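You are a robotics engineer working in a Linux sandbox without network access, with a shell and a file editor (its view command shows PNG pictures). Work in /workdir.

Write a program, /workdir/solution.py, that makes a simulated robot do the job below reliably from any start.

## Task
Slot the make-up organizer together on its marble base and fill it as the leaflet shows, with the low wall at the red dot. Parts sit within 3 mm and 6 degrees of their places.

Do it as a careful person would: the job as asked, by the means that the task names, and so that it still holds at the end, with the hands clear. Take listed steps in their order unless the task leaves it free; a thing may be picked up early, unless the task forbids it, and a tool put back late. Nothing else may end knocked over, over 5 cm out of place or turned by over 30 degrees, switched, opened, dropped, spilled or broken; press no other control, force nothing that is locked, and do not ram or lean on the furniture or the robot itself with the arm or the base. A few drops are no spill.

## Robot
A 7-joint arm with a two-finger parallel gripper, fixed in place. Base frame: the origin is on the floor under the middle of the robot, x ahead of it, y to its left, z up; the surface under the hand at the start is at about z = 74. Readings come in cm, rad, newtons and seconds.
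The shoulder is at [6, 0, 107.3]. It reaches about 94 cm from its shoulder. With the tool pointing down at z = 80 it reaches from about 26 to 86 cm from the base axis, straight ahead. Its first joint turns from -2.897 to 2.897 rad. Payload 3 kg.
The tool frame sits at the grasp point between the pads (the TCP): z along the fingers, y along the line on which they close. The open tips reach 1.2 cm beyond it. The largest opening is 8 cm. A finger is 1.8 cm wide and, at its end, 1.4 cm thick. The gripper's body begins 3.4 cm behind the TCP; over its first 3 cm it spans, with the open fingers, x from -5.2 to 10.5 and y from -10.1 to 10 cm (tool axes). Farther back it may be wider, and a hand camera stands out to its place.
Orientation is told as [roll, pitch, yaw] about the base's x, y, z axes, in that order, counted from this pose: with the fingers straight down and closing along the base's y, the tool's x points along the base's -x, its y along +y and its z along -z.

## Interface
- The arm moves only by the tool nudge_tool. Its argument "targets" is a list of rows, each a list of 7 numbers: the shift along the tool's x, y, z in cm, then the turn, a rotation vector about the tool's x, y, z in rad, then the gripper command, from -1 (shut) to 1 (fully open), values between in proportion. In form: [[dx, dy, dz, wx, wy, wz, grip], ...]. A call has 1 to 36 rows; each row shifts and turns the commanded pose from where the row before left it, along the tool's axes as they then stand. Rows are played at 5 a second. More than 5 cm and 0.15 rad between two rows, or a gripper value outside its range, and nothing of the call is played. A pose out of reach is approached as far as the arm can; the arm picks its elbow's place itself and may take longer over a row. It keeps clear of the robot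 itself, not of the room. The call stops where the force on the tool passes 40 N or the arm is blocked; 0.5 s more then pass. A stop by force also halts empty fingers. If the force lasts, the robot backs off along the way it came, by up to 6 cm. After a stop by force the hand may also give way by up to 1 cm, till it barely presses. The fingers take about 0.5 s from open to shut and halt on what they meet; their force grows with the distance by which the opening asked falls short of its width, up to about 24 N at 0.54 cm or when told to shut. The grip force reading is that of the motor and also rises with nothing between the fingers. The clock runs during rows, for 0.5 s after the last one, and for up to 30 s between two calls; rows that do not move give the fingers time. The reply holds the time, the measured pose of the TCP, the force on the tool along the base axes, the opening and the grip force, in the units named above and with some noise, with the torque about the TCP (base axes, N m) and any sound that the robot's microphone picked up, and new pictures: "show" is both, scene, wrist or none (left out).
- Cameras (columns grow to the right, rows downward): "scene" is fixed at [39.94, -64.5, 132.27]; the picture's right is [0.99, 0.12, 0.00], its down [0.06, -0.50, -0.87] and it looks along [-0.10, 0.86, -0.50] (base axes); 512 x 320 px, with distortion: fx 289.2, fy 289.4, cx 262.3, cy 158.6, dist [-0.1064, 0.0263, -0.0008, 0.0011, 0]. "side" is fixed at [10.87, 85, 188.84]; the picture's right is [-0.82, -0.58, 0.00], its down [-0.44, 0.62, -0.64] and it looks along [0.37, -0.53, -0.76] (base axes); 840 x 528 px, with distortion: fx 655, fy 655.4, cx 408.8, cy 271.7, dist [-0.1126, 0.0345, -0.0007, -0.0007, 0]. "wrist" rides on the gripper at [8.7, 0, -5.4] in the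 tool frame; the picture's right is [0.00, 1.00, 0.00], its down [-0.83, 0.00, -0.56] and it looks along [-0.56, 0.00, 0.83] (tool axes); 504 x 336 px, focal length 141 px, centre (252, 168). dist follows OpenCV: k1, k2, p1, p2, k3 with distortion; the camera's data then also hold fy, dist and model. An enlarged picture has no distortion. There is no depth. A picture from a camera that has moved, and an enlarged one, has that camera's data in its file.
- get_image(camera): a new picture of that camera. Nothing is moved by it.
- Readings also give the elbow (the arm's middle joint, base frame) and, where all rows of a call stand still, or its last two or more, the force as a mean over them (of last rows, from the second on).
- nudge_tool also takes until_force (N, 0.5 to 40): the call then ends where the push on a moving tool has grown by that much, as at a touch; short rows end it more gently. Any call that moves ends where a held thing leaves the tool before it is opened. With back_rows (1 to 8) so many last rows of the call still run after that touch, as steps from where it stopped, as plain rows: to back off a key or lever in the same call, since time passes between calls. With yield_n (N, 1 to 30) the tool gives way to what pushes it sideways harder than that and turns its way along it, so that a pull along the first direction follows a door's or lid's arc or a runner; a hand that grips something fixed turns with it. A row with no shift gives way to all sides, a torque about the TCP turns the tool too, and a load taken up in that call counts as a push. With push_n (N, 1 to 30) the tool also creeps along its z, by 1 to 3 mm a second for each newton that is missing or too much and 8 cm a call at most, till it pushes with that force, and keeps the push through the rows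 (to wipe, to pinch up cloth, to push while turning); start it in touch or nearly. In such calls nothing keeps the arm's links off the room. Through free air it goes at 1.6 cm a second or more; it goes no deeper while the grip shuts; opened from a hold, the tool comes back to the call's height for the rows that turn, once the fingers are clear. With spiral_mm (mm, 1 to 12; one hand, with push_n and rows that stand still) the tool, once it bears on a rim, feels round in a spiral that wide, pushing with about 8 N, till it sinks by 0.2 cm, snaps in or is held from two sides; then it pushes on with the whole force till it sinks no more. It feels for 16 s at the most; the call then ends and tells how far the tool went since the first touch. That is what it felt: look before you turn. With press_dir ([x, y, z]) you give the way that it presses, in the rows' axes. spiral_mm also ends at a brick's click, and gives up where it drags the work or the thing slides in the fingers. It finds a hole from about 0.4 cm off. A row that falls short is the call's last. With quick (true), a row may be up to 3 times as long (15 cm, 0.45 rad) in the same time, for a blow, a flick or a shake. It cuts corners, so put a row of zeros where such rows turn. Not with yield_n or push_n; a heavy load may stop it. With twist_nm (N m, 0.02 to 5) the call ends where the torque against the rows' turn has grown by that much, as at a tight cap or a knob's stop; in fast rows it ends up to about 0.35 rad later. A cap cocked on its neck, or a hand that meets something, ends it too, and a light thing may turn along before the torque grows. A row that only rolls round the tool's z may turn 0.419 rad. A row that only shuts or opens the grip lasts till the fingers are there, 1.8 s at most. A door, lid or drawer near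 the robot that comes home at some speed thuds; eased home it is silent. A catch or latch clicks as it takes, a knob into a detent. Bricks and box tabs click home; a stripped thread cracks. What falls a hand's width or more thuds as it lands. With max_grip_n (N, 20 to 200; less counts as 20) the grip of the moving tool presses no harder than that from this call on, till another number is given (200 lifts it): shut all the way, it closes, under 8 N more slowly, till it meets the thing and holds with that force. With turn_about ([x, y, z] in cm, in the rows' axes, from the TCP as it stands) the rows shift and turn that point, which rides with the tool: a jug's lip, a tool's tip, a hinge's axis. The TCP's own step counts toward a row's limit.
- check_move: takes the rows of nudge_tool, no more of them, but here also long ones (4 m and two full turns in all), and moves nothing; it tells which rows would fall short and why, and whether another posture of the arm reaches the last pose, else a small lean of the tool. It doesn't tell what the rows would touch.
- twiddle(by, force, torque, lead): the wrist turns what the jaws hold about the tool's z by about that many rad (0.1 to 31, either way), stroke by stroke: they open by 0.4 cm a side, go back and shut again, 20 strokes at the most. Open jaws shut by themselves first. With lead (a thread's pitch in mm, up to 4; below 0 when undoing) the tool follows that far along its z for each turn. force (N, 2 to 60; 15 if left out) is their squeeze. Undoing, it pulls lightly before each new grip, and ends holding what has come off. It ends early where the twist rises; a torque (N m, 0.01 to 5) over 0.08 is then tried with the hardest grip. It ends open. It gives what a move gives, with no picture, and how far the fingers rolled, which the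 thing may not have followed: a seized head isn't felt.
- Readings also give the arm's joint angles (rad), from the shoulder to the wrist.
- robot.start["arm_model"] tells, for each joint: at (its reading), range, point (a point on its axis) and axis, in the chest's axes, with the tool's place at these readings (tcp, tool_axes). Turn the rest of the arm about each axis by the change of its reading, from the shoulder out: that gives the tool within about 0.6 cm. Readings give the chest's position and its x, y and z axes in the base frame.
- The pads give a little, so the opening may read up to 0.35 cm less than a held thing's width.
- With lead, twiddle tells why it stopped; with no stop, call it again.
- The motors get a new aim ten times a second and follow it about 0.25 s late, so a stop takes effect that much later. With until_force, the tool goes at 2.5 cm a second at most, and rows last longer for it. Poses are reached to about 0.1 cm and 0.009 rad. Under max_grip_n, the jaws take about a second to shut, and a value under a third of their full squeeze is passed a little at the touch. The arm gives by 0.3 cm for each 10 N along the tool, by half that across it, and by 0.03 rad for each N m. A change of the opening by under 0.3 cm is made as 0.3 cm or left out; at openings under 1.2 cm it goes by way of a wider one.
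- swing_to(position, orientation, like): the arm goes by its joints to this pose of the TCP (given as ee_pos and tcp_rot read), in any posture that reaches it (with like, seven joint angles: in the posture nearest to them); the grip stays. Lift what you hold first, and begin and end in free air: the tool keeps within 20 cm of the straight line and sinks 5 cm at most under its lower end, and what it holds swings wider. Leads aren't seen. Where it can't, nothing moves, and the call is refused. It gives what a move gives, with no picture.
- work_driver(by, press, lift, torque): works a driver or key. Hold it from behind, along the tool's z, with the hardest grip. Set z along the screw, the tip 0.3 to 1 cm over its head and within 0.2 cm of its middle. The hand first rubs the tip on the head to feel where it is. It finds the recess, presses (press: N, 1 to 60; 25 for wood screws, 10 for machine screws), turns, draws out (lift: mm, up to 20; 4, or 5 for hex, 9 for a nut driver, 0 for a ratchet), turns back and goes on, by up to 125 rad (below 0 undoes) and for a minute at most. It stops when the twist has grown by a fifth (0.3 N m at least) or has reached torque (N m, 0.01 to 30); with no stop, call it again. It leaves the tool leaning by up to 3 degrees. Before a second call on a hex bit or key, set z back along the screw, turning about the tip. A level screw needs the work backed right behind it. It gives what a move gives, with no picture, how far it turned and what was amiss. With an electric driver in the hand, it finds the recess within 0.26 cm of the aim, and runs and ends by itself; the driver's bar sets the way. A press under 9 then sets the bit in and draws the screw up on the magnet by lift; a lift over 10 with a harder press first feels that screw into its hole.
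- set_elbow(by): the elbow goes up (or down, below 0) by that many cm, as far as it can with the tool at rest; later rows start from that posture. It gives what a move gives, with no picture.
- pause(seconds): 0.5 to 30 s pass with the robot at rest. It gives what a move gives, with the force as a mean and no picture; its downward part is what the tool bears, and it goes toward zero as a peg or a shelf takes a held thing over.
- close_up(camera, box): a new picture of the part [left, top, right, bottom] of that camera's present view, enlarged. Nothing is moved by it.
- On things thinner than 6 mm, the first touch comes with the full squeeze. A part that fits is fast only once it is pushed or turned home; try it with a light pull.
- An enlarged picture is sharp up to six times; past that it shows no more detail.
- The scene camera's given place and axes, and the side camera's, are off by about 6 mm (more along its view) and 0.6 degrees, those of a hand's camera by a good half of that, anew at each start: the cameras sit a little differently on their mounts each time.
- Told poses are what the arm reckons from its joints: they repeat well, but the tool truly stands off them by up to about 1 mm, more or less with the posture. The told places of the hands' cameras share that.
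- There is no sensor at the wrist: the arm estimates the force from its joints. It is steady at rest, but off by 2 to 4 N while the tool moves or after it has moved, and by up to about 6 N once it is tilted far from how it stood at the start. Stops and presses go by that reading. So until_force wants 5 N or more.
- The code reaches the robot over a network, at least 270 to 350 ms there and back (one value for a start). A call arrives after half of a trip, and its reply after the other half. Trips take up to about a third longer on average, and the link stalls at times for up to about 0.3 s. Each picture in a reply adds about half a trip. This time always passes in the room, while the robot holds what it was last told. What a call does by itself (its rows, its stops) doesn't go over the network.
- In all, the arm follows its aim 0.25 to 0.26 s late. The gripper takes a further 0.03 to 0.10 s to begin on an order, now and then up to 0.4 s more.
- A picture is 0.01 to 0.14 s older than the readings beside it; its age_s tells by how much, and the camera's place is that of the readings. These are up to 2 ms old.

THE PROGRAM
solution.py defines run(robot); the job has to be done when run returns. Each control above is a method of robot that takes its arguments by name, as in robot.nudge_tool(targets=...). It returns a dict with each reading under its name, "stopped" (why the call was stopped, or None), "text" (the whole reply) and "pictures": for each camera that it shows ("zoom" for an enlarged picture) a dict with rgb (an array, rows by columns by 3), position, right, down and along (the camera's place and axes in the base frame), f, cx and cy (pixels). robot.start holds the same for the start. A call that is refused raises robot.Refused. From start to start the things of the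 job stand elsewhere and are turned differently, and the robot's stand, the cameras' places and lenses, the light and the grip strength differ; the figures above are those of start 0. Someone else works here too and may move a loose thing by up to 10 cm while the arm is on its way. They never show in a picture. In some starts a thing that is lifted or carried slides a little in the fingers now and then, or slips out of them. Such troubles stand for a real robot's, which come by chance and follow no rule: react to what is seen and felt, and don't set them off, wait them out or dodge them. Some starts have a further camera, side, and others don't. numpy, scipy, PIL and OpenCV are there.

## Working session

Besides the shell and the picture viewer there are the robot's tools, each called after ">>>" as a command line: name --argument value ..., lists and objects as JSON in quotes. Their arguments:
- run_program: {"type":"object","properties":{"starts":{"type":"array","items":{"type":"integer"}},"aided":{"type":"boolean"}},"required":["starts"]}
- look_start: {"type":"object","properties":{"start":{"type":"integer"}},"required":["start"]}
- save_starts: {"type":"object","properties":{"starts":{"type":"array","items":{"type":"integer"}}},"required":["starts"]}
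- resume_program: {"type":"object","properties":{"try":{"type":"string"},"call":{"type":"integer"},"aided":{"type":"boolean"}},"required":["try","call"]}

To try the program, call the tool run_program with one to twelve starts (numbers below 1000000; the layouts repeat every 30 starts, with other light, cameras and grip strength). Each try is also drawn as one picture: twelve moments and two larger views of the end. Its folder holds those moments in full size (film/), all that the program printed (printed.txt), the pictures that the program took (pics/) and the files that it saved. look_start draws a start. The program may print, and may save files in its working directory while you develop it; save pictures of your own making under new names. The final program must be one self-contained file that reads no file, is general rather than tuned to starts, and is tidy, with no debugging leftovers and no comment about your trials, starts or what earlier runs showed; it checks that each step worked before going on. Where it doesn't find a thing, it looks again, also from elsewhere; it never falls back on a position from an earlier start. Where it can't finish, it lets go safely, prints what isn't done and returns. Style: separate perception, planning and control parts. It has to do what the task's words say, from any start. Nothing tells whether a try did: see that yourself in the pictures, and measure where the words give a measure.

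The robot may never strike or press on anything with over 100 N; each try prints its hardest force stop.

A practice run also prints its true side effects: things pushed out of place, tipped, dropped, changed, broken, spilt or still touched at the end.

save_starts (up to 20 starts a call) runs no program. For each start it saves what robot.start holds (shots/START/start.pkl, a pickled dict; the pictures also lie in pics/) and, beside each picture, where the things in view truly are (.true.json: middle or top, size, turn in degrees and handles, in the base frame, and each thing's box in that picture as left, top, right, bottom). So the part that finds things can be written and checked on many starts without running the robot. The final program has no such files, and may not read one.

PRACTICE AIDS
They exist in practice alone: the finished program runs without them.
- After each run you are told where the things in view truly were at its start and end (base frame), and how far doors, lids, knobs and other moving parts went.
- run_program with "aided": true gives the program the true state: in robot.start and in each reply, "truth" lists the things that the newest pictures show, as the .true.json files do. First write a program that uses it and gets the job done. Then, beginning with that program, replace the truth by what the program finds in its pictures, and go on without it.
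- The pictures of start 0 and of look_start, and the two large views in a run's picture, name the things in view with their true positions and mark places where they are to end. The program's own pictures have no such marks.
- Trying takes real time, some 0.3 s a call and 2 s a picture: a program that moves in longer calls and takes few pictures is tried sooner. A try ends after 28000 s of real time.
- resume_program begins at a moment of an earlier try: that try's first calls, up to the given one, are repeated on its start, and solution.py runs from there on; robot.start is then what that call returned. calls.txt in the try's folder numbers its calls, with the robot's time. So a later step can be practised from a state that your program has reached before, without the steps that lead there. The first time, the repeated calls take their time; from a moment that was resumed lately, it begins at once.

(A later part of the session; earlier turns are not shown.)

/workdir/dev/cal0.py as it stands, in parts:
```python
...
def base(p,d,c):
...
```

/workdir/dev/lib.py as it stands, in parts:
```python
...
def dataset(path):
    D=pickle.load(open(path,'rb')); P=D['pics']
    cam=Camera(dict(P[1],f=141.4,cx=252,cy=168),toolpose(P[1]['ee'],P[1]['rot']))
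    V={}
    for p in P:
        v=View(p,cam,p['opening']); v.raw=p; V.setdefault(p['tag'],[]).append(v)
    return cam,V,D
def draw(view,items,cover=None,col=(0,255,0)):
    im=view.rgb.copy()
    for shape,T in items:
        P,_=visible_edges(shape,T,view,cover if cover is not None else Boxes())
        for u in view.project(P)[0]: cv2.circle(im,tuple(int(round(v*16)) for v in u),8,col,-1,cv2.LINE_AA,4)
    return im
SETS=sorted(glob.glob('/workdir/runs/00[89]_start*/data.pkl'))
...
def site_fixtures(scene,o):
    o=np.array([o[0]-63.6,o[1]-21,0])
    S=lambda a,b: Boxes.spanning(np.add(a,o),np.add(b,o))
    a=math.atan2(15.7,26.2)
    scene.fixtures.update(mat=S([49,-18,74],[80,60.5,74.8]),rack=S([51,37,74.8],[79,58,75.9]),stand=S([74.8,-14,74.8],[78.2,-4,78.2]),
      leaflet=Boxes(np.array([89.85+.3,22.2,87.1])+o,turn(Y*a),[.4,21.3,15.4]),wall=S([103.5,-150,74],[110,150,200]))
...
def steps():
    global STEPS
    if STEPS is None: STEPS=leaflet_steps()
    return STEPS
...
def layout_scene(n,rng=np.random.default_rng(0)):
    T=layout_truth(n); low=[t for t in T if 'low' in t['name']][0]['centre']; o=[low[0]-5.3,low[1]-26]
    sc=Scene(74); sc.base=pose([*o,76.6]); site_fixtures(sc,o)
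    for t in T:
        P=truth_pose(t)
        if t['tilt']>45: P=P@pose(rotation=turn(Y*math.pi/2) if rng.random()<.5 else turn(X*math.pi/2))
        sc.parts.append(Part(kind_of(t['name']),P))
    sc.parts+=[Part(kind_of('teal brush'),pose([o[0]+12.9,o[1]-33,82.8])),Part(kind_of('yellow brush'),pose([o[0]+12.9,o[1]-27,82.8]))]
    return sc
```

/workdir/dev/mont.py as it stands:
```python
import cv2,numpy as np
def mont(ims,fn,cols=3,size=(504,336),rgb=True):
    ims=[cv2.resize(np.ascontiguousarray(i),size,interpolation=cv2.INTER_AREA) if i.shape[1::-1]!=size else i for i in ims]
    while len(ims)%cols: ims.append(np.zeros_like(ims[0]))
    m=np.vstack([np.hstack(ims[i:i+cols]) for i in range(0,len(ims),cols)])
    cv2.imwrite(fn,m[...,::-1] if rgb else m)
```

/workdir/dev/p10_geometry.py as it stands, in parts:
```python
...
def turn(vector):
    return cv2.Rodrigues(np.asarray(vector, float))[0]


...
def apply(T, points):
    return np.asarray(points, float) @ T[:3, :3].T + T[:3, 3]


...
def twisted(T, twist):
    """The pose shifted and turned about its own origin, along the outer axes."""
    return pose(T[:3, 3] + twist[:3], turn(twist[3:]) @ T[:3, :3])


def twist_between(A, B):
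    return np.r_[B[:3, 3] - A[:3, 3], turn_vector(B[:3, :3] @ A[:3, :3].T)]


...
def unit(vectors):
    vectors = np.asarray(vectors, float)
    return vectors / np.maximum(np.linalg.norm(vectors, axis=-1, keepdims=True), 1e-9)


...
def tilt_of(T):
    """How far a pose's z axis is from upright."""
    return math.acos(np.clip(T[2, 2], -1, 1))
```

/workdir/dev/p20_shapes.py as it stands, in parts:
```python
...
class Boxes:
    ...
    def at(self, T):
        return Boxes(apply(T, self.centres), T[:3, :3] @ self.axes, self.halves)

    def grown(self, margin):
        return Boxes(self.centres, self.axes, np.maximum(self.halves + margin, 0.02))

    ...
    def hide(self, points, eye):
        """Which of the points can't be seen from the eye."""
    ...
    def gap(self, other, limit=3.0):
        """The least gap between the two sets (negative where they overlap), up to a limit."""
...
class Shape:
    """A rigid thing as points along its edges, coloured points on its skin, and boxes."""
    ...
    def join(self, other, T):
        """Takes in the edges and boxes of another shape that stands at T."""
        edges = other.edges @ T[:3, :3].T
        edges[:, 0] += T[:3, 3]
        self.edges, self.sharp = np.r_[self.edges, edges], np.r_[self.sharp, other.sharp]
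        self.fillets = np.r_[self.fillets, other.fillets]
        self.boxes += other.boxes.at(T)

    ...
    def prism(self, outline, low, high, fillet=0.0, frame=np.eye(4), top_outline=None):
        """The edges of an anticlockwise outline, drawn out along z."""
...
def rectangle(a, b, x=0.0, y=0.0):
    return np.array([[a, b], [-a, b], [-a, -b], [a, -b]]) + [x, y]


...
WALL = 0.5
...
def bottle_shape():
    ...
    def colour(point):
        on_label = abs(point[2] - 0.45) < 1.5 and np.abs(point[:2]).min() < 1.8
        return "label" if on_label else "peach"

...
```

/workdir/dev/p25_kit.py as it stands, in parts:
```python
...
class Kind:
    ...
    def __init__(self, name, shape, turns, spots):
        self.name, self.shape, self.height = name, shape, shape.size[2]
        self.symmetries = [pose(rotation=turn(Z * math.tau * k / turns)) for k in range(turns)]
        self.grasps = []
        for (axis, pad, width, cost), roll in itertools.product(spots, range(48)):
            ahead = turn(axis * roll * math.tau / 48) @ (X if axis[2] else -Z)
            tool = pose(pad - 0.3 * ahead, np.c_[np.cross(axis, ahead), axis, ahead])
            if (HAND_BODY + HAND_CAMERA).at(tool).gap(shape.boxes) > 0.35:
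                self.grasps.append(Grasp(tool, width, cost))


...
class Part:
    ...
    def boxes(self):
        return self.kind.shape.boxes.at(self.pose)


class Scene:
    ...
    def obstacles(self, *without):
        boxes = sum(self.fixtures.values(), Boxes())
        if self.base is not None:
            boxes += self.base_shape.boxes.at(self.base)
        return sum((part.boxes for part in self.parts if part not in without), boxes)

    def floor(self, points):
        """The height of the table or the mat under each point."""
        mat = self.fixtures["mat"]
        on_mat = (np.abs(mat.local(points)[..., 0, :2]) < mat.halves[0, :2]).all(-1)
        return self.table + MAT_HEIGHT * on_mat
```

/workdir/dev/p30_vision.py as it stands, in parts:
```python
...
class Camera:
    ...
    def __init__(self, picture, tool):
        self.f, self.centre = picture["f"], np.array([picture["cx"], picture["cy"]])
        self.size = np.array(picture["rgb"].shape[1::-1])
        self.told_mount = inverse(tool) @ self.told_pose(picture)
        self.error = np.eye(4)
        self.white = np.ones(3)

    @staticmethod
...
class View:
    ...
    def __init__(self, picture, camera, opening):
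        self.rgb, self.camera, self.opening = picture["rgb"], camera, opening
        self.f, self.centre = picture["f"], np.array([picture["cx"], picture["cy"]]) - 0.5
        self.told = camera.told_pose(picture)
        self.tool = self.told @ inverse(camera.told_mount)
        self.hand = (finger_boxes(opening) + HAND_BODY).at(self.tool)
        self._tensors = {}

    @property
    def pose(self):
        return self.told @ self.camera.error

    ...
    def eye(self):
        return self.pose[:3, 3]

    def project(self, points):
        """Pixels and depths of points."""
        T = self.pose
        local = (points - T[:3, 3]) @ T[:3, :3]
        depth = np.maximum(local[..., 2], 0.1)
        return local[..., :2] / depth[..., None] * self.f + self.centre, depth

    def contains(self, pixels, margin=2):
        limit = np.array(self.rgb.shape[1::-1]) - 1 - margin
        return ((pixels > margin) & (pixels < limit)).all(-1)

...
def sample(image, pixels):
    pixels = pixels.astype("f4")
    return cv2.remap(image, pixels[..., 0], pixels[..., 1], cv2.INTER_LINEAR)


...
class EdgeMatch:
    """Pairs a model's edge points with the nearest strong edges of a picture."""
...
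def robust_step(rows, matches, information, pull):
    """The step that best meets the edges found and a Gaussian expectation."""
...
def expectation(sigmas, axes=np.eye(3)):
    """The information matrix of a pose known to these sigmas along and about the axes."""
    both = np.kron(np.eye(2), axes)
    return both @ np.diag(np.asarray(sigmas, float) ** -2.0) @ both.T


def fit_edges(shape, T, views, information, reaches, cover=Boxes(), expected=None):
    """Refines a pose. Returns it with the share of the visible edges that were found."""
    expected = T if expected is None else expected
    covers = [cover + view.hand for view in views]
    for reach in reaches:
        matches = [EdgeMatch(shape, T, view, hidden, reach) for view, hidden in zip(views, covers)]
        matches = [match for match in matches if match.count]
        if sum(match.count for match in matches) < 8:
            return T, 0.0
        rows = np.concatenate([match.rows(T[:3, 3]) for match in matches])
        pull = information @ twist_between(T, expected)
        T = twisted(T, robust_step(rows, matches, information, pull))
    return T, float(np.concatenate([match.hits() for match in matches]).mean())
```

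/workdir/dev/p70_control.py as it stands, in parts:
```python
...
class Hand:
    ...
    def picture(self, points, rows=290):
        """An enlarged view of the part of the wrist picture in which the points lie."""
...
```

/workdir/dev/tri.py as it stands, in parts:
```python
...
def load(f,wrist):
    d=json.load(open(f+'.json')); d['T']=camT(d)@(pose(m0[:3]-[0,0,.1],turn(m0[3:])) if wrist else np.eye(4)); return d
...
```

View /workdir/pics/a.png

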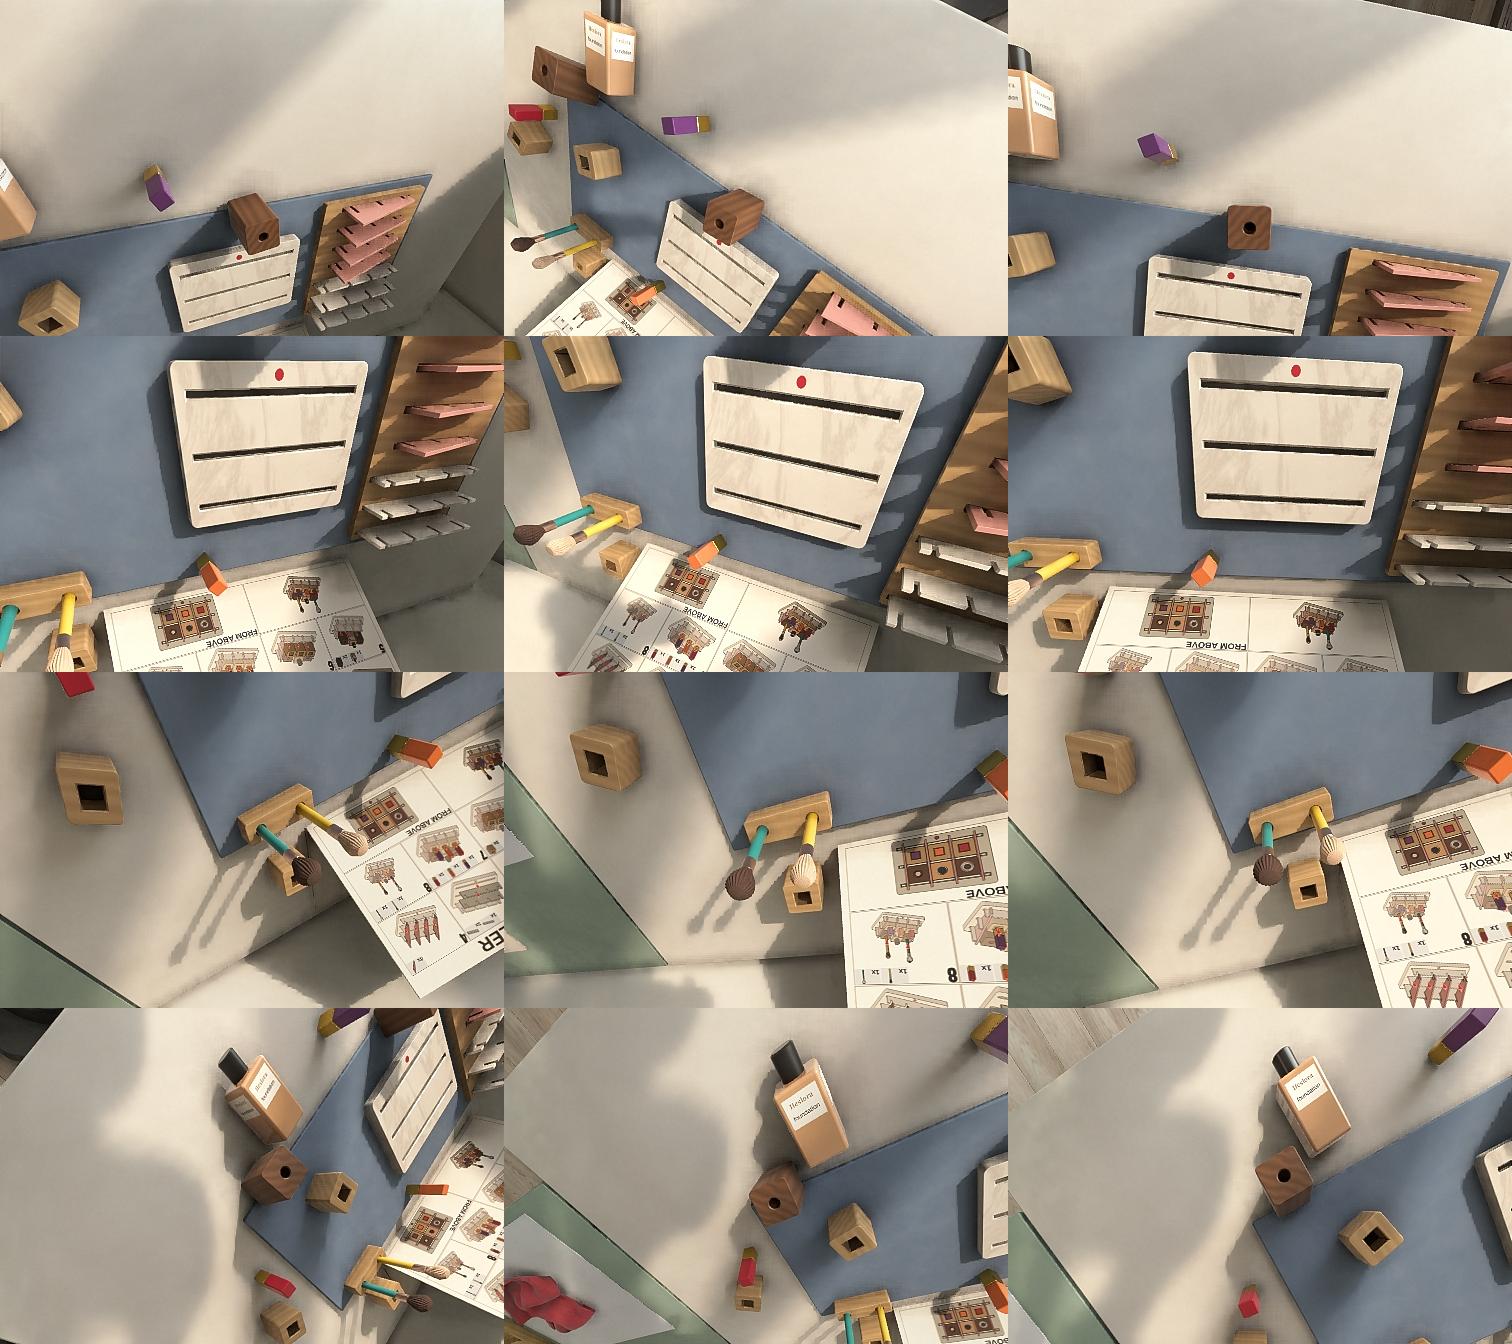

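```bash
cd /workdir/dev; export OMP_NUM_THREADS=1 OPENBLAS_NUM_THREADS=1; cat > p40_find.py <<'E'
# ======================================================================================
# Perception: finding parts by their colours, wherever and however they lie
# ======================================================================================

# log(red / green) and log(green / blue) against the marble, and log brightness
PALETTE = {
    "white": (0, 0, 5.0), "mat": (-0.15, -0.18, 4.5), "black": (0.05, 0.03, 3.6),
    "hole": (0.2, 0.26, 3.5), "pale": (0.15, 0.24, 4.7), "dark": (0.25, 0.18, 4.15),
    "peach": (0.2, 0.18, 4.8), "pink": (0.29, 0.02, 4.7), "red": (1.05, -0.22, 4.2),
    "orange": (0.58, 0.45, 4.5), "purple": (0.42, -0.55, 4.3), "gold": (0.1, 0.6, 4.1),
    "yellow": (0.17, 0.9, 4.6), "teal": (-0.8, -0.05, 4.4),
}
COLOURS = list(PALETTE)


def tints(rgb):
    """The coordinates of pixels in which the palette is given."""
    red, green, blue = np.moveaxis(np.log(np.asarray(rgb, "f4") + 8), -1, 0)
    return np.stack([red - green, green - blue, (red + green + blue) / 3], -1)


def likeness(view):
    """For each colour of the palette, how well each pixel suits it: 1 for the best one."""
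    if view.likeness is None:
        values = tints(cv2.GaussianBlur(view.rgb, (0, 0), 1.0)) - view.camera.cast.astype("f4")
        scores = []
        for *chroma, light in PALETTE.values():
            depth, hue = math.hypot(*chroma), math.atan2(chroma[1], chroma[0])
            sigmas = np.array([0.035 + 0.22 * depth, 0.035 + 0.07 * depth, 0.45])
            offsets = cv2.transform(values - np.float32([*chroma, light]),
                                    turn(-Z * hue) / sigmas[:, None])
            scores.append(-2 * np.log1p((offsets ** 2).sum(2) / 5) - 0.3 * np.log(sigmas.prod()))
        scores = np.array(scores, "f4")
        view.likeness = np.exp(scores - np.maximum(scores.max(0), -1.5)).astype("f2")
    return view.likeness


def suits(view, points, colours):
    """How well the pixels of points suit their colours, and whether they are in the picture."""
    pixels = view.project(points)[0]
    inside = view.contains(pixels, 1)
    column, row = np.moveaxis((pixels * inside[..., None] + 0.5).astype(int), -1, 0)
    return likeness(view)[colours, row, column].astype("f4"), inside


class Skin:
    """A sample of the coloured points of a shape."""

    def __init__(self, shape, count=260):
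        chosen = np.random.default_rng(0).permutation(len(shape.skin))[:count]
        self.shape, self.points = shape, shape.skin[chosen, 0]
        self.normals = shape.skin[chosen, 1] * len(shape.skin) / len(chosen)
        self.colours = np.array([COLOURS.index(shape.colours[i]) for i in chosen])
        self.main = np.bincount(self.colours).argmax()
        self.core = self.points[self.colours == self.main].mean(0)

    def cover(self, poses, view, hidden=None):
        """For each pose, the area that is shown with the right colour, and all that is shown."""
        rotations = np.swapaxes(poses[:, :3, :3], 1, 2)
        points, normals = self.points @ rotations + poses[:, None, :3, 3], self.normals @ rotations
        right, inside = suits(view, points, self.colours)
        area = np.maximum((unit(view.eye - points) * normals).sum(2), 0) * inside
        if hidden is not None:
            area *= ~hidden.hide(points.reshape(-1, 3), view.eye).reshape(area.shape)
        return np.array([(area * right).sum(1), area.sum(1)])

    def merits(self, poses, views):
        right, shown = sum(self.cover(poses, view) for view in views)
        return right - 0.5 * shown

    def share(self, T, views, cover):
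        """The share of the visible skin that has the right colour, and that skin's area."""
        own = self.shape.boxes.grown(-0.15).at(T)
        right, shown = sum(self.cover(T[None], view, cover + own + view.hand)[:, 0] for view in views)
        return right / max(shown, 1e-6), shown


def colour_blobs(colours, views, cover, low, high, radius, count):
    """Points in a region that have one of these colours from every side, the best first."""
    ticks = [np.arange(a, b, 1.0) for a, b in zip(low, high)]
    grid = np.stack(np.meshgrid(*ticks, indexing="ij"), -1)
    points = grid.reshape(-1, 3)
    values, seen = [], []
    for view in views:
        right, inside = suits(view, points, np.array(colours)[:, None])
        values.append(right.max(0))
        seen.append(inside)
    values, seen = np.array(values), np.array(seen)
    likely = np.flatnonzero(((values > 0.5) & seen).sum(0) >= min(2, len(views)))
    for view, row in zip(views, seen):
        row[likely] &= ~(cover + view.hand).hide(points[likely], view.eye)
    scores = np.zeros(len(points))
    scores[likely] = ((values * seen).sum(0) / (seen.sum(0) + 0.5))[likely] ** 2
    scores = ndimage.gaussian_filter(scores.reshape(grid.shape[:3]), 0.45 * radius).ravel()
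    blobs = []
    while len(blobs) < count and scores.max() > 0.1:
        blobs.append(points[scores.argmax()])
        scores[np.linalg.norm(points - blobs[-1], axis=1) < radius + 2.5] = 0
    return blobs


def align_skin(skin, T, views, sigmas, rounds=6):
    """Moves a pose to where the skin best covers its colours, by a narrowing random search."""
    rng, sigmas = np.random.default_rng(1), np.array(sigmas, float)
    for _ in range(rounds):
        twists = rng.normal(size=(90, 6)) * sigmas
        poses = np.tile(T, (len(twists), 1, 1))
        poses[:, :3, :3] = Rotation.from_rotvec(twists[:, 3:]).as_matrix() @ T[:3, :3]
        poses[:, :3, 3] += twists[:, :3]
        elite = twists[np.argsort(-skin.merits(poses, views))[:12]]
        T = twisted(T, elite.mean(0))
        sigmas = 0.5 * sigmas + 0.5 * np.sqrt((elite ** 2).mean(0))
    return T


@dataclass
class Sighting:
    kind: Kind
    pose: np.ndarray
    colour: float  # the share of its skin that has the right colour
    edges: float  # the share of its edges that were found

    @property
    def merit(self):
        return self.colour + self.edges


def views_of(point, views, cover, count=5):
    """The nearest views that show a point."""
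    chosen = [view for view in views if view.contains(view.project(point)[0], 6)
              and not (cover + view.hand).hide(point[None], view.eye)[0]]
    return sorted(chosen, key=lambda view: np.linalg.norm(view.eye - point) / view.f)[:count]


def sight(kind, T, views, cover):
    """Fits a part that is roughly at T."""
    T = align_skin(kind.skin, T, views, [0.6, 0.6, 0.6, 0.14, 0.14, 0.14])
    T, edges = fit_edges(kind.shape, T, views, expectation([0.6] * 3 + [0.2] * 3),
                         [0.7, 0.5, 0.35, 0.25, 0.15, 0.12], cover)
    return Sighting(kind, T, kind.skin.share(T, views, cover)[0], edges)


def sightings_at(kind, point, views, cover):
    """The ways in which a part could lie with its main colour at a point."""
    views = views_of(point, views, cover)
    if len(views) < 2:
        return []
    guesses = []
    for stance in kind.stances:
        rotations = [turn(Z * yaw) @ stance for yaw in np.arange(0, math.tau, math.pi / 12)]
        poses = np.array([pose(point + offset - R @ kind.skin.core, R) for R in rotations
                          for offset in np.r_[np.eye(3), -np.eye(3), np.zeros((1, 3))] * 0.8])
        merits = kind.skin.merits(poses, views)
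        guesses.append((merits.max(), poses[merits.argmax()]))
    best = max(merit for merit, _ in guesses)
    return [sight(kind, T, views, cover) for merit, T in guesses if merit > max(0, 0.6 * best)]
E
python3 - <<'E'
import re
s=open('p30_vision.py').read()
s=s.replace("        self.white = np.ones(3)\n","        self.cast = np.zeros(3)  # the tint that it gives to white\n").replace("        self._tensors = {}\n","        self.likeness, self._tensors = None, {}\n")
open('p30_vision.py','w').write(s)
s=open('p20_shapes.py').read()
s=s.replace('return "label" if on_label','return "white" if on_label')
open('p20_shapes.py','w').write(s)
s=open('p25_kit.py').read()
s=s.replace("""        self.grasps = []
        for (axis""","""        self.skin = Skin(shape)
        turns = (0, math.pi / 2, -math.pi / 2) if shape.size[1] == WALL else (0, math.pi / 2, math.pi)
        self.stances = [turn(X * angle) for angle in turns]
        self.grasps = []
        for (axis""")
open('p25_kit.py','w').write(s)
E
cat > t12.py <<'E'
from lib import *
cal=pickle.load(open('cal.pkl','rb'))
def setup(si):
    s=SETS[si]; cam,V,D=dataset(s); cam.error,B=cal[s]; n=int(s.split('start')[1].split('/')[0])
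    P=apply(B,np.random.default_rng(0).uniform([-7,-10,0],[7,10,0],(300,3)))
    cam.cast=np.median(np.concatenate([tints(sample(v.rgb,v.project(P)[0][None])[0]) for v in V['base']]),0)*[1,1,0]
    return cam,V,D,B,n
if __name__=='__main__':
  for si in map(int,sys.argv[1:]):
    cam,V,D,B,n=setup(si); sc=layout_scene(n); truth=[p for p in sc.parts if 'wall' not in p.kind.name and 'brush' not in p.kind.name]
    sc.parts=[p for p in sc.parts if p not in truth]; cover=sc.obstacles(); views=V['survey']; t0=time.time()
    K={s.kind.name:s.kind for s in steps()}; print('== set',si,'layout',n)
    for names,r,cnt in ((['pale holder','dark holder','bottle'],2.4,10),(['red lipstick'],1,2),(['orange lipstick'],1,2),(['purple lipstick'],1,2)):
        bl=colour_blobs([K[k].skin.main for k in names],views,cover,[26,-44,74.8],[101,62,83],r,cnt)
        for b in bl:
            near=min(truth,key=lambda p:np.linalg.norm(p.pose[:3,3]-b)); d=np.linalg.norm(near.pose[:3,3]-b)
            S=sorted([x for k in names for x in sightings_at(K[k],b,views,cover)],key=lambda x:-x.merit)
            print(b.round(),near.kind.name[:6] if d<4 else '------','|',' ; '.join('%s c%.2f e%.2f t%.0f d%.1f'%(x.kind.name[:4],x.colour,x.edges,math.degrees(tilt_of(x.pose)),np.linalg.norm(x.pose[:3,3]-near.pose[:3,3])) for x in S[:3]))
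    print('time %.0f'%(time.time()-t0))
E
python3 t12.py 3 0
```

```text
== set 3 layout 14
[ 91. -24.  76.] pale h | pale c0.92 e0.60 t0 d0.2 ; pale c0.91 e0.37 t162 d0.4 ; pale c0.90 e0.34 t90 d0.6
[ 49. -20.  77.] bottle | bott c0.83 e0.54 t91 d0.2 ; bott c0.84 e0.48 t177 d4.5 ; pale c0.53 e0.32 t167 d3.7
[ 62. -21.  78.] pale h | pale c0.92 e0.73 t1 d0.1 ; pale c0.90 e0.73 t179 d0.2 ; pale c0.86 e0.38 t85 d0.6
[ 52. -27.  79.] dark h | dark c0.88 e0.66 t14 d0.2 ; dark c0.87 e0.66 t166 d0.2 ; dark c0.75 e0.26 t94 d1.6
[ 70. -41.  76.] pale h | pale c0.92 e0.79 t0 d0.0 ; pale c0.88 e0.80 t179 d0.0 ; pale c0.84 e0.40 t82 d0.1
[62. 23. 78.] ------ | pale c0.69 e0.29 t147 d19.2 ; pale c0.74 e0.21 t31 d18.1 ; dark c0.74 e0.20 t129 d19.5
[55.  7. 78.] dark h | dark c0.90 e0.81 t179 d0.1 ; dark c0.89 e0.80 t1 d0.1 ; bott c0.76 e0.45 t178 d4.6
[ 88. -22.  80.] ------ | pale c0.92 e0.32 t158 d0.8 ; pale c0.88 e0.30 t95 d1.0 ; pale c0.89 e0.27 t24 d0.9
[67. 23. 78.] ------ | pale c0.86 e0.33 t134 d23.0 ; pale c0.83 e0.28 t106 d22.6 ; pale c0.82 e0.16 t43 d23.6
[54.  7. 83.] ------ | dark c0.88 e0.81 t179 d0.1 ; dark c0.89 e0.80 t1 d0.1
[ 63. -38.  80.] red li | red  c0.81 e0.61 t1 d0.1
[ 63. -38.  76.] red li | 
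[82. -4. 82.] orange | oran c0.80 e0.79 t1 d0.3
[82. -4. 78.] orange | 
[48. -4. 79.] purple | purp c0.83 e0.68 t1 d0.1
[47. -3. 83.] ------ | 
time 23
== set 0 layout 6
[ 84. -40.  75.] ------ | bott c0.98 e0.56 t176 d4.5 ; pale c0.72 e0.55 t178 d3.3 ; bott c0.82 e0.26 t88 d4.7
[ 69. -38.  78.] dark h | dark c0.96 e0.73 t0 d0.2 ; dark c0.96 e0.73 t180 d0.2 ; dark c0.83 e0.27 t100 d2.0
[ 63. -22.  78.] pale h | pale c0.93 e0.71 t1 d0.2 ; pale c0.89 e0.70 t179 d0.2 ; pale c0.87 e0.38 t80 d0.3
[42. -1. 75.] dark h | dark c0.89 e0.73 t0 d0.2 ; dark c0.88 e0.73 t180 d0.2 ; bott c0.67 e0.31 t170 d5.0
[59. 23. 78.] ------ | pale c0.76 e0.27 t134 d26.5 ; dark c0.71 e0.29 t89 d26.2 ; pale c0.75 e0.18 t124 d25.8
[ 81. -39.  79.] ------ | bott c0.98 e0.54 t176 d4.6 ; bott c0.94 e0.57 t91 d0.2 ; pale c0.72 e0.53 t178 d3.4
[88. -5. 80.] ------ | dark c0.72 e0.29 t151 d18.9 ; dark c0.62 e0.38 t90 d19.1 ; dark c0.76 e0.23 t39 d19.2
[ 68. -37.  83.] ------ | dark c0.96 e0.73 t180 d0.2 ; dark c0.96 e0.73 t0 d0.2 ; dark c0.77 e0.28 t78 d0.9
[64. 23. 78.] ------ | pale c0.78 e0.25 t148 d28.2 ; pale c0.78 e0.16 t43 d27.4 ; dark c0.78 e0.15 t65 d28.7
[53.  0. 76.] pale h | pale c0.94 e0.76 t15 d0.2 ; pale c0.90 e0.76 t165 d0.2 ; pale c0.86 e0.48 t78 d0.1
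[ 57. -31.  80.] red li | red  c0.82 e0.69 t2 d0.2
[ 58. -31.  76.] red li | 
[ 56. -23.  79.] orange | oran c0.84 e0.71 t1 d0.2
[ 56. -23.  83.] ------ | oran c0.84 e0.72 t1 d0.2
[ 92. -23.  78.] purple | purp c0.86 e0.64 t1 d0.3
[ 90. -22.  81.] purple | purp c0.88 e0.64 t2 d0.3
time 25
```

```bash
cd /workdir/dev; export OMP_NUM_THREADS=1 OPENBLAS_NUM_THREADS=1; python3 - <<'E'
s=open('p40_find.py').read()
i=s.index('@dataclass\nclass Sighting'); 
s=s[:i]+'''@dataclass
class Sighting:
    kind: Kind
    pose: np.ndarray
    colour: float  # the share of its skin that has the right colour
    edges: float  # the share of its edges that were found
    evidence: float  # how much of the pictures it explains

    @property
    def convincing(self):
        return self.colour > 0.55 and self.edges > 0.36 and self.colour + self.edges > 1.15


def judge(kind, T, views, cover):
    colour, area = kind.skin.share(T, views, cover)
    hits = edge_hits(kind.shape, T, views, cover)
    evidence = 0.3 * area * (colour - 0.5) + kind.shape.spacing * (hits - 0.35).sum()
    return Sighting(kind, T, colour, hits.sum() / max(len(hits), 1), evidence / len(views))


def views_of(point, views, cover, count=5):
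    """The sharpest views that show a point."""
    chosen = [view for view in views if view.contains(view.project(point)[0], 6)
              and not (cover + view.hand).hide(point[None], view.eye)[0]]
    return sorted(chosen, key=lambda view: np.linalg.norm(view.eye - point) / view.f)[:count]


def sight(kind, T, views, cover):
    """Fits a part that is roughly at T."""
    T = align_skin(kind.skin, T, views, [0.6, 0.6, 0.6, 0.14, 0.14, 0.14])
    T = fit_edges(kind.shape, T, views, expectation([0.6] * 3 + [0.2] * 3),
                  [0.7, 0.5, 0.35, 0.25, 0.15, 0.12], cover)
    return judge(kind, T, views, cover)


def sightings_at(kinds, point, views, cover):
    """The ways in which a part of these kinds could lie with its main colour at a point."""
    views = views_of(point, views, cover)
    if len(views) < 2:
        return []
    guesses = []
    for kind in kinds:
        for stance in kind.stances:
            rotations = [turn(Z * yaw) @ stance for yaw in np.arange(0, math.tau, math.pi / 12)]
            poses = np.array([pose(point + offset - R @ kind.skin.core, R) for R in rotations
                              for offset in np.r_[np.eye(3), -np.eye(3), np.zeros((1, 3))]])
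            merits = kind.skin.merits(poses, views)
            T = poses[merits.argmax()]
            if kind.shape.boxes.at(T).gap(cover) > -2:
                guesses.append((merits.max(), kind, T))
    least = 0.5 * max([merit for merit, _, _ in guesses] + [1])
    return [sight(kind, T, views, cover) for merit, kind, T in guesses if merit > least]


def find_parts(kinds, views, cover, low, high):
    """Looks in a region for as many parts of each kind as the list names."""
    families, found, wanted = {}, [], list(kinds)
    for kind in kinds:
        colour = COLOURS[kind.skin.main]
        families.setdefault("wood" if colour in WOODS else colour, []).append(kind)
    sightings = []
    for family in families.values():
        distinct = list(dict.fromkeys(family))
        for point in colour_blobs([kind.skin.main for kind in distinct], views, cover, low, high,
                                  max(1.0, distinct[0].shape.size.min() / 2), 2 * len(family) + 1):
            sightings += sightings_at(distinct, point, views, cover)
    for sighting in sorted(sightings, key=lambda sighting: -sighting.evidence):
        boxes = sighting.kind.shape.boxes.at(sighting.pose)
        slack = sighting.kind.sunk + 0.55
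        if sighting.convincing and sighting.kind in wanted and -slack < boxes.gap(cover) < 0.6:
            wanted.remove(sighting.kind)
            found.append(sighting)
            cover += boxes
        elif sighting.edges > .36 and boxes.gap(cover) > -slack:  #DEV
            LOG('  rejected', sighting.kind.name, sighting.pose[:3, 3], '%.2f %.2f gap %.2f' % (sighting.colour, sighting.edges, boxes.gap(cover)))  #DEV
    return found
'''
s=s.replace('COLOURS = list(PALETTE)\n','COLOURS = list(PALETTE)\nWOODS = ("pale", "dark", "peach")  # these look alike\n')
open('p40_find.py','w').write(s)
s=open('p30_vision.py').read()
i=s.index('def fit_edges')
s=s[:i]+'''def edge_matches(shape, T, views, cover, reach):
    matches = [EdgeMatch(shape, T, view, cover + view.hand, reach) for view in views]
    return [match for match in matches if match.count]


def edge_hits(shape, T, views, cover, reach=0.12):
    """For each edge point in sight, how surely the pictures have an edge right there."""
    matches = edge_matches(shape, T, views, cover, reach)
    return np.concatenate([match.hits() for match in matches] + [[]])


def fit_edges(shape, T, views, information, reaches, cover, expected=None):
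    """Refines a pose, looking for edges within ever shorter reaches."""
    expected = T if expected is None else expected
    for reach in reaches:
        matches = edge_matches(shape, T, views, cover, reach)
        if sum(match.count for match in matches) < 8:
            break
        rows = np.concatenate([match.rows(T[:3, 3]) for match in matches])
        pull = information @ twist_between(T, expected)
        T = twisted(T, robust_step(rows, matches, information, pull))
    return T
'''
open('p30_vision.py','w').write(s)
s=open('p25_kit.py').read()
s=s.replace("        self.skin = Skin(shape)\n","        self.skin, self.sunk = Skin(shape), 0\n")
open('p25_kit.py','w').write(s)
E
cat >> lib.py <<'E'
def LOG(*a): print(*a,flush=True)
np.set_printoptions(precision=2,suppress=True,linewidth=200)
def setup(si):
    cal=pickle.load(open('/workdir/dev/cal.pkl','rb'))
    s=SETS[si]; cam,V,D=dataset(s); cam.error,B=cal[s]; n=int(s.split('start')[1].split('/')[0])
    P=apply(B,np.random.default_rng(0).uniform([-7,-10,0],[7,10,0],(300,3)))
    cam.cast=np.median(np.concatenate([tints(sample(v.rgb,v.project(P)[0][None])[0]) for v in V['base']]),0)*[1,1,0]
    return cam,V,D,B,n
E
cat > t12.py <<'E'
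from lib import *
for si in map(int,sys.argv[1:]):
    cam,V,D,B,n=setup(si); sc=layout_scene(n); truth=[p for p in sc.parts if 'wall' not in p.kind.name]
    sc.parts=[p for p in sc.parts if p not in truth]; cover=sc.obstacles(); views=V['survey']+V['brush']; t0=time.time()
    for p in truth: p.kind.sunk=3*('brush' in p.kind.name)
    F=find_parts([p.kind for p in truth],views,cover,[26,-44,74.8],[101,62,84]); out=[]
    for x in F:
        near=min([p for p in truth if p.kind is x.kind],key=lambda p:np.linalg.norm(p.pose[:3,3]-x.pose[:3,3]))
        out.append('%s c%.2f e%.2f t%.0f d%.2f'%(x.kind.name[:3],x.colour,x.edges,math.degrees(tilt_of(x.pose)),np.linalg.norm(x.pose[:3,3]-near.pose[:3,3])))
    print('== set',si,'layout',n,'found',len(F),'of',len(truth),'time %.0f'%(time.time()-t0),'\n','; '.join(out),flush=True)
E
(python3 t12.py 0 1 2 3 4 5 > o1.txt 2>&1 &  python3 t12.py 6 7 8 9 10 11 12 > o2.txt 2>&1; wait); cat o1.txt o2.txt
```

```text
  rejected teal brush [ 82.32 -26.95  82.65] 0.99 0.66 gap -2.52
== set 0 layout 6 found 11 of 11 time 33 
 bot c0.96 e0.59 t92 d0.16; dar c0.96 e0.73 t0 d0.18; pal c0.94 e0.76 t15 d0.16; dar c0.90 e0.77 t0 d0.24; pal c0.94 e0.81 t1 d0.15; yel c0.93 e0.64 t1 d0.80; tea c0.99 e0.66 t0 d0.83; pal c0.93 e0.71 t1 d0.23; ora c0.84 e0.71 t1 d0.15; red c0.82 e0.69 t2 d0.17; pur c0.87 e0.69 t2 d0.21
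  rejected yellow brush [ 77.2  -25.73  81.85] 0.98 0.45 gap -1.93
== set 1 layout 1 found 9 of 11 time 24 
 dar c0.91 e0.80 t0 d0.15; pal c0.97 e0.78 t9 d0.29; dar c0.91 e0.69 t1 d0.28; pal c0.95 e0.84 t1 d0.30; pal c0.97 e0.70 t0 d0.38; tea c0.97 e0.68 t0 d0.72; yel c0.94 e0.65 t1 d0.73; red c0.88 e0.76 t1 d0.27; pur c0.88 e0.69 t1 d0.27
  rejected yellow brush [ 82.17 -21.02  82.64] 0.93 0.66 gap -2.12
  rejected yellow brush [ 82.18 -21.05  77.15] 0.83 0.69 gap -3.36
== set 2 layout 10 found 10 of 11 time 25 
 dar c0.85 e0.86 t21 d0.02; dar c0.80 e0.82 t1 d0.10; pal c0.95 e0.79 t1 d0.09; pal c0.91 e0.84 t0 d0.09; tea c0.98 e0.76 t0 d0.65; pal c0.83 e0.69 t1 d0.05; yel c0.94 e0.67 t0 d0.68; red c0.86 e0.76 t1 d0.08; pur c0.89 e0.76 t1 d0.08; ora c0.76 e0.73 t1 d0.19
  rejected yellow brush [ 82.17 -20.97  82.59] 0.94 0.69 gap -2.38
  rejected yellow brush [ 82.19 -20.99  77.1 ] 0.82 0.70 gap -3.31
== set 3 layout 14 found 11 of 11 time 24 
 pal c0.92 e0.79 t0 d0.04; dar c0.89 e0.80 t1 d0.08; dar c0.88 e0.66 t14 d0.16; bot c0.84 e0.54 t91 d0.16; yel c0.95 e0.70 t0 d0.70; tea c0.98 e0.70 t0 d0.69; pal c0.92 e0.73 t1 d0.13; pal c0.82 e0.69 t1 d0.14; ora c0.79 e0.79 t1 d0.26; pur c0.83 e0.67 t1 d0.13; red c0.81 e0.61 t1 d0.13
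  rejected yellow brush [77.11 -5.94 82.6 ] 0.96 0.68 gap -2.22
  rejected yellow brush [77.09 -5.89 77.08] 0.83 0.69 gap -3.30
== set 4 layout 17 found 10 of 11 time 26 
 pal c0.95 e0.83 t0 d0.18; pal c0.90 e0.82 t0 d0.17; dar c0.96 e0.85 t0 d0.15; dar c0.93 e0.73 t1 d0.21; pal c0.91 e0.78 t0 d0.11; tea c0.98 e0.75 t1 d0.61; yel c0.94 e0.69 t0 d0.65; red c0.85 e0.82 t0 d0.14; pur c0.89 e0.78 t1 d0.15; ora c0.89 e0.75 t1 d0.19
  rejected teal brush [ 77.17 -22.01  82.66] 0.97 0.72 gap -2.57
  rejected teal brush [ 77.16 -21.98  78.29] 0.74 0.60 gap -3.23
== set 5 layout 19 found 10 of 11 time 24 
 dar c0.94 e0.85 t0 d0.08; pal c0.97 e0.85 t0 d0.07; pal c0.81 e0.87 t1 d0.10; pal c0.99 e0.83 t1 d0.05; dar c0.94 e0.80 t0 d0.14; yel c0.92 e0.73 t0 d0.68; tea c0.98 e0.72 t0 d0.67; ora c0.86 e0.79 t91 d0.08; pur c0.88 e0.73 t89 d0.13; red c0.75 e0.63 t1 d0.06
  rejected yellow brush [ 82.01 -10.95  82.54] 0.97 0.62 gap -2.10
== set 6 layout 2 found 10 of 11 time 26 
 pal c0.96 e0.75 t1 d0.25; pal c0.88 e0.70 t3 d0.32; dar c0.92 e0.73 t0 d0.40; pal c0.95 e0.76 t1 d0.27; tea c0.97 e0.68 t1 d0.58; dar c0.93 e0.61 t1 d0.22; yel c0.96 e0.62 t1 d0.57; pur c0.81 e0.65 t89 d0.33; ora c0.83 e0.66 t0 d0.35; red c0.81 e0.55 t0 d0.42
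  rejected yellow brush [ 77.2  -16.06  82.4 ] 0.93 0.71 gap -1.99
  rejected yellow brush [ 77.2  -16.05  76.98] 0.83 0.72 gap -3.19
  rejected teal brush [ 77.13 -22.05  78.17] 0.73 0.62 gap -3.35
  rejected teal brush [ 77.08 -22.02  84.62] 0.74 0.40 gap -1.75
== set 7 layout 22 found 10 of 11 time 28 
 pal c0.95 e0.85 t0 d0.14; dar c0.94 e0.78 t1 d0.26; pal c0.97 e0.83 t0 d0.15; pal c0.95 e0.83 t1 d0.23; dar c0.88 e0.76 t0 d0.17; yel c0.94 e0.74 t0 d0.74; tea c0.98 e0.74 t0 d0.75; pur c0.89 e0.75 t1 d0.10; ora c0.81 e0.74 t0 d0.13; red c0.92 e0.82 t1 d0.27
== set 8 layout 23 found 10 of 11 time 25 
 dar c0.94 e0.86 t10 d0.20; pal c0.93 e0.86 t15 d0.17; pal c0.95 e0.81 t0 d0.13; dar c0.94 e0.70 t1 d0.24; pal c0.89 e0.73 t1 d0.30; tea c0.96 e0.73 t0 d0.73; yel c0.96 e0.68 t0 d0.73; ora c0.83 e0.78 t0 d0.20; pur c0.87 e0.78 t1 d0.20; red c0.77 e0.83 t1 d0.24
  rejected teal brush [ 77.17 -26.86  82.65] 0.99 0.74 gap -2.61
  rejected yellow brush [ 77.17 -20.89  82.62] 0.98 0.70 gap -1.98
== set 9 layout 26 found 10 of 11 time 23 
 dar c0.86 e0.82 t11 d0.14; bot c0.86 e0.64 t12 d0.10; pal c0.94 e0.83 t0 d0.08; dar c0.91 e0.81 t0 d0.10; pal c0.95 e0.83 t0 d0.12; tea c0.99 e0.75 t0 d0.70; pal c0.88 e0.74 t0 d0.13; yel c0.98 e0.70 t0 d0.71; pur c0.89 e0.75 t1 d0.09; red c0.81 e0.75 t1 d0.02
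  rejected teal brush [ 77.14 -11.93  82.67] 0.97 0.77 gap -2.70
  rejected yellow brush [77.13 -5.94 82.66] 0.88 0.69 gap -2.35
== set 10 layout 29 found 10 of 11 time 29 
 pal c0.99 e0.89 t1 d0.10; dar c0.93 e0.82 t0 d0.15; dar c0.94 e0.81 t0 d0.14; pal c0.96 e0.88 t1 d0.10; pal c0.94 e0.83 t0 d0.15; tea c0.97 e0.79 t0 d0.66; yel c0.89 e0.70 t0 d0.64; pur c0.87 e0.79 t2 d0.16; ora c0.65 e0.77 t1 d0.07; red c0.83 e0.76 t1 d0.19
  rejected yellow brush [ 77.1  -20.99  82.61] 0.95 0.68 gap -2.22
  rejected yellow brush [ 77.13 -20.97  77.12] 0.84 0.71 gap -3.33
== set 11 layout 4 found 10 of 11 time 23 
 pal c0.98 e0.81 t0 d0.13; pal c0.95 e0.79 t0 d0.11; dar c0.92 e0.73 t1 d0.18; pal c0.96 e0.75 t0 d0.15; tea c0.97 e0.74 t0 d0.63; yel c0.97 e0.67 t0 d0.63; dar c0.88 e0.61 t0 d0.16; red c0.93 e0.79 t0 d0.18; ora c0.87 e0.74 t90 d0.15; pur c0.82 e0.73 t0 d0.13
  rejected yellow brush [77.19 -6.12 82.58] 0.96 0.63 gap -2.19
== set 12 layout 5 found 11 of 11 time 25 
 bot c0.92 e0.71 t91 d0.14; dar c0.91 e0.81 t8 d0.14; dar c0.86 e0.75 t0 d0.16; pal c0.96 e0.79 t1 d0.20; tea c0.96 e0.75 t0 d0.68; pal c0.94 e0.70 t1 d0.19; yel c0.94 e0.65 t0 d0.74; pal c0.95 e0.75 t2 d0.22; red c0.91 e0.81 t1 d0.21; ora c0.87 e0.77 t1 d0.21; pur c0.90 e0.68 t1 d0.18
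```

```bash
cd /workdir/dev; export OMP_NUM_THREADS=1 OPENBLAS_NUM_THREADS=1; python3 - <<'E'
s=open('p40_find.py').read()
a=s.index('def sightings_at'); b=s.index('def find_parts')
s=s[:a]+'''def sightings_at(kinds, point, views, cover, floor):
    """The ways in which a part of these kinds could lie with its main colour at a point."""
    views = views_of(point, views, cover)
    if len(views) < 2:
        return []
    guesses = []
    for kind in kinds:
        for stance in kind.stances:
            rotations = [turn(Z * yaw) @ stance for yaw in np.arange(0, math.tau, math.pi / 12)]
            poses = np.array([pose(point + offset - R @ kind.skin.core, R) for R in rotations
                              for offset in np.r_[np.eye(3), -np.eye(3), np.zeros((1, 3))]])
            lowest = floor + np.abs(stance[2]) @ kind.shape.size / 2
            poses[:, 2, 3] = np.maximum(poses[:, 2, 3], lowest)
            merits = kind.skin.merits(poses, views)
            guesses.append((merits.max(), kind, poses[merits.argmax()]))
    least = 0.5 * max([merit for merit, _, _ in guesses] + [1])
    return [sight(kind, T, views, cover) for merit, kind, T in guesses if merit > least]


'''+s[b:]
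s=s.replace('def find_parts(kinds, views, cover, low, high):','def find_parts(kinds, views, scene, low, high):').replace("    sightings = []\n    for family","    sightings, cover = [], scene.obstacles()\n    for family").replace("sightings_at(distinct, point, views, cover)","sightings_at(distinct, point, views, cover, scene.floor(point))")
open('p40_find.py','w').write(s)
E
sed -i 's/views,cover,\[26/views,sc,[26/' t12.py; sed -i 's/o\[0\]+12.9/o[0]+13.55/g; s/82.8\])/82.65])/g; s/stand=S(\[74.8,-14,74.8\],\[78.2,-4,78.2\])/stand=S([75.45,-14,74.8],[78.85,-4,78.2])/' lib.py
(python3 t12.py 0 1 2 3 4 5 > o1.txt 2>&1 &  python3 t12.py 6 7 8 9 10 11 12 > o2.txt 2>&1; wait); cat o1.txt o2.txt | grep -v 'rejected.*brush' | grep -o '==.*\|bot[^;]*\|rejec.*' | paste -s
```

```text
== set 0 layout 6 found 11 of 11 time 29 	bot c0.96 e0.59 t92 d0.16	== set 1 layout 1 found 9 of 11 time 34 	== set 2 layout 10 found 10 of 11 time 30 	== set 3 layout 14 found 11 of 11 time 27 	bot c0.84 e0.54 t91 d0.16	== set 4 layout 17 found 10 of 11 time 28 	== set 5 layout 19 found 10 of 11 time 29 	== set 6 layout 2 found 10 of 11 time 27 	== set 7 layout 22 found 10 of 11 time 39 	== set 8 layout 23 found 10 of 11 time 28 	rejected orange lipstick [ 29.58 -12.79  78.61] 0.70 0.45 gap 0.74	== set 9 layout 26 found 10 of 11 time 25 	bot c0.87 e0.64 t12 d0.10	== set 10 layout 29 found 11 of 11 time 29 	bot c0.85 e0.68 t1 d0.08	== set 11 layout 4 found 10 of 11 time 29 	== set 12 layout 5 found 11 of 11 time 31 	bot c0.92 e0.71 t91 d0.14
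```

```bash
cd /workdir/dev; export OMP_NUM_THREADS=1 OPENBLAS_NUM_THREADS=1; cat > t13.py <<'E'
from lib import *
cam,V,D,B,n=setup(4); sc=layout_scene(n)
def boxshape(b):
    sh=Shape([1,1,1],.5)
    for c,A,h in zip(b.centres,b.axes,b.halves): sh.prism(rectangle(h[0],h[1]),-h[2],h[2],0,pose(c,A))
    return sh
items=[(boxshape(sc.fixtures[k]),pose([*(B[:2,3]-sc.base[:2,3]),B[2,3]-76.6])) for k in ('mat','rack','stand','leaflet')]
vs=[V['over'][0],V['rack'][0],V['rack'][3],V['brush'][0],V['survey'][7],V['survey'][4]]
mont([cv2.resize(draw(v,items),None,fx=1.5,fy=1.5) for v in vs],'/workdir/pics/a.png',cols=2,size=(756,504))
E
python3 t13.py
```

```text
(no output)
```

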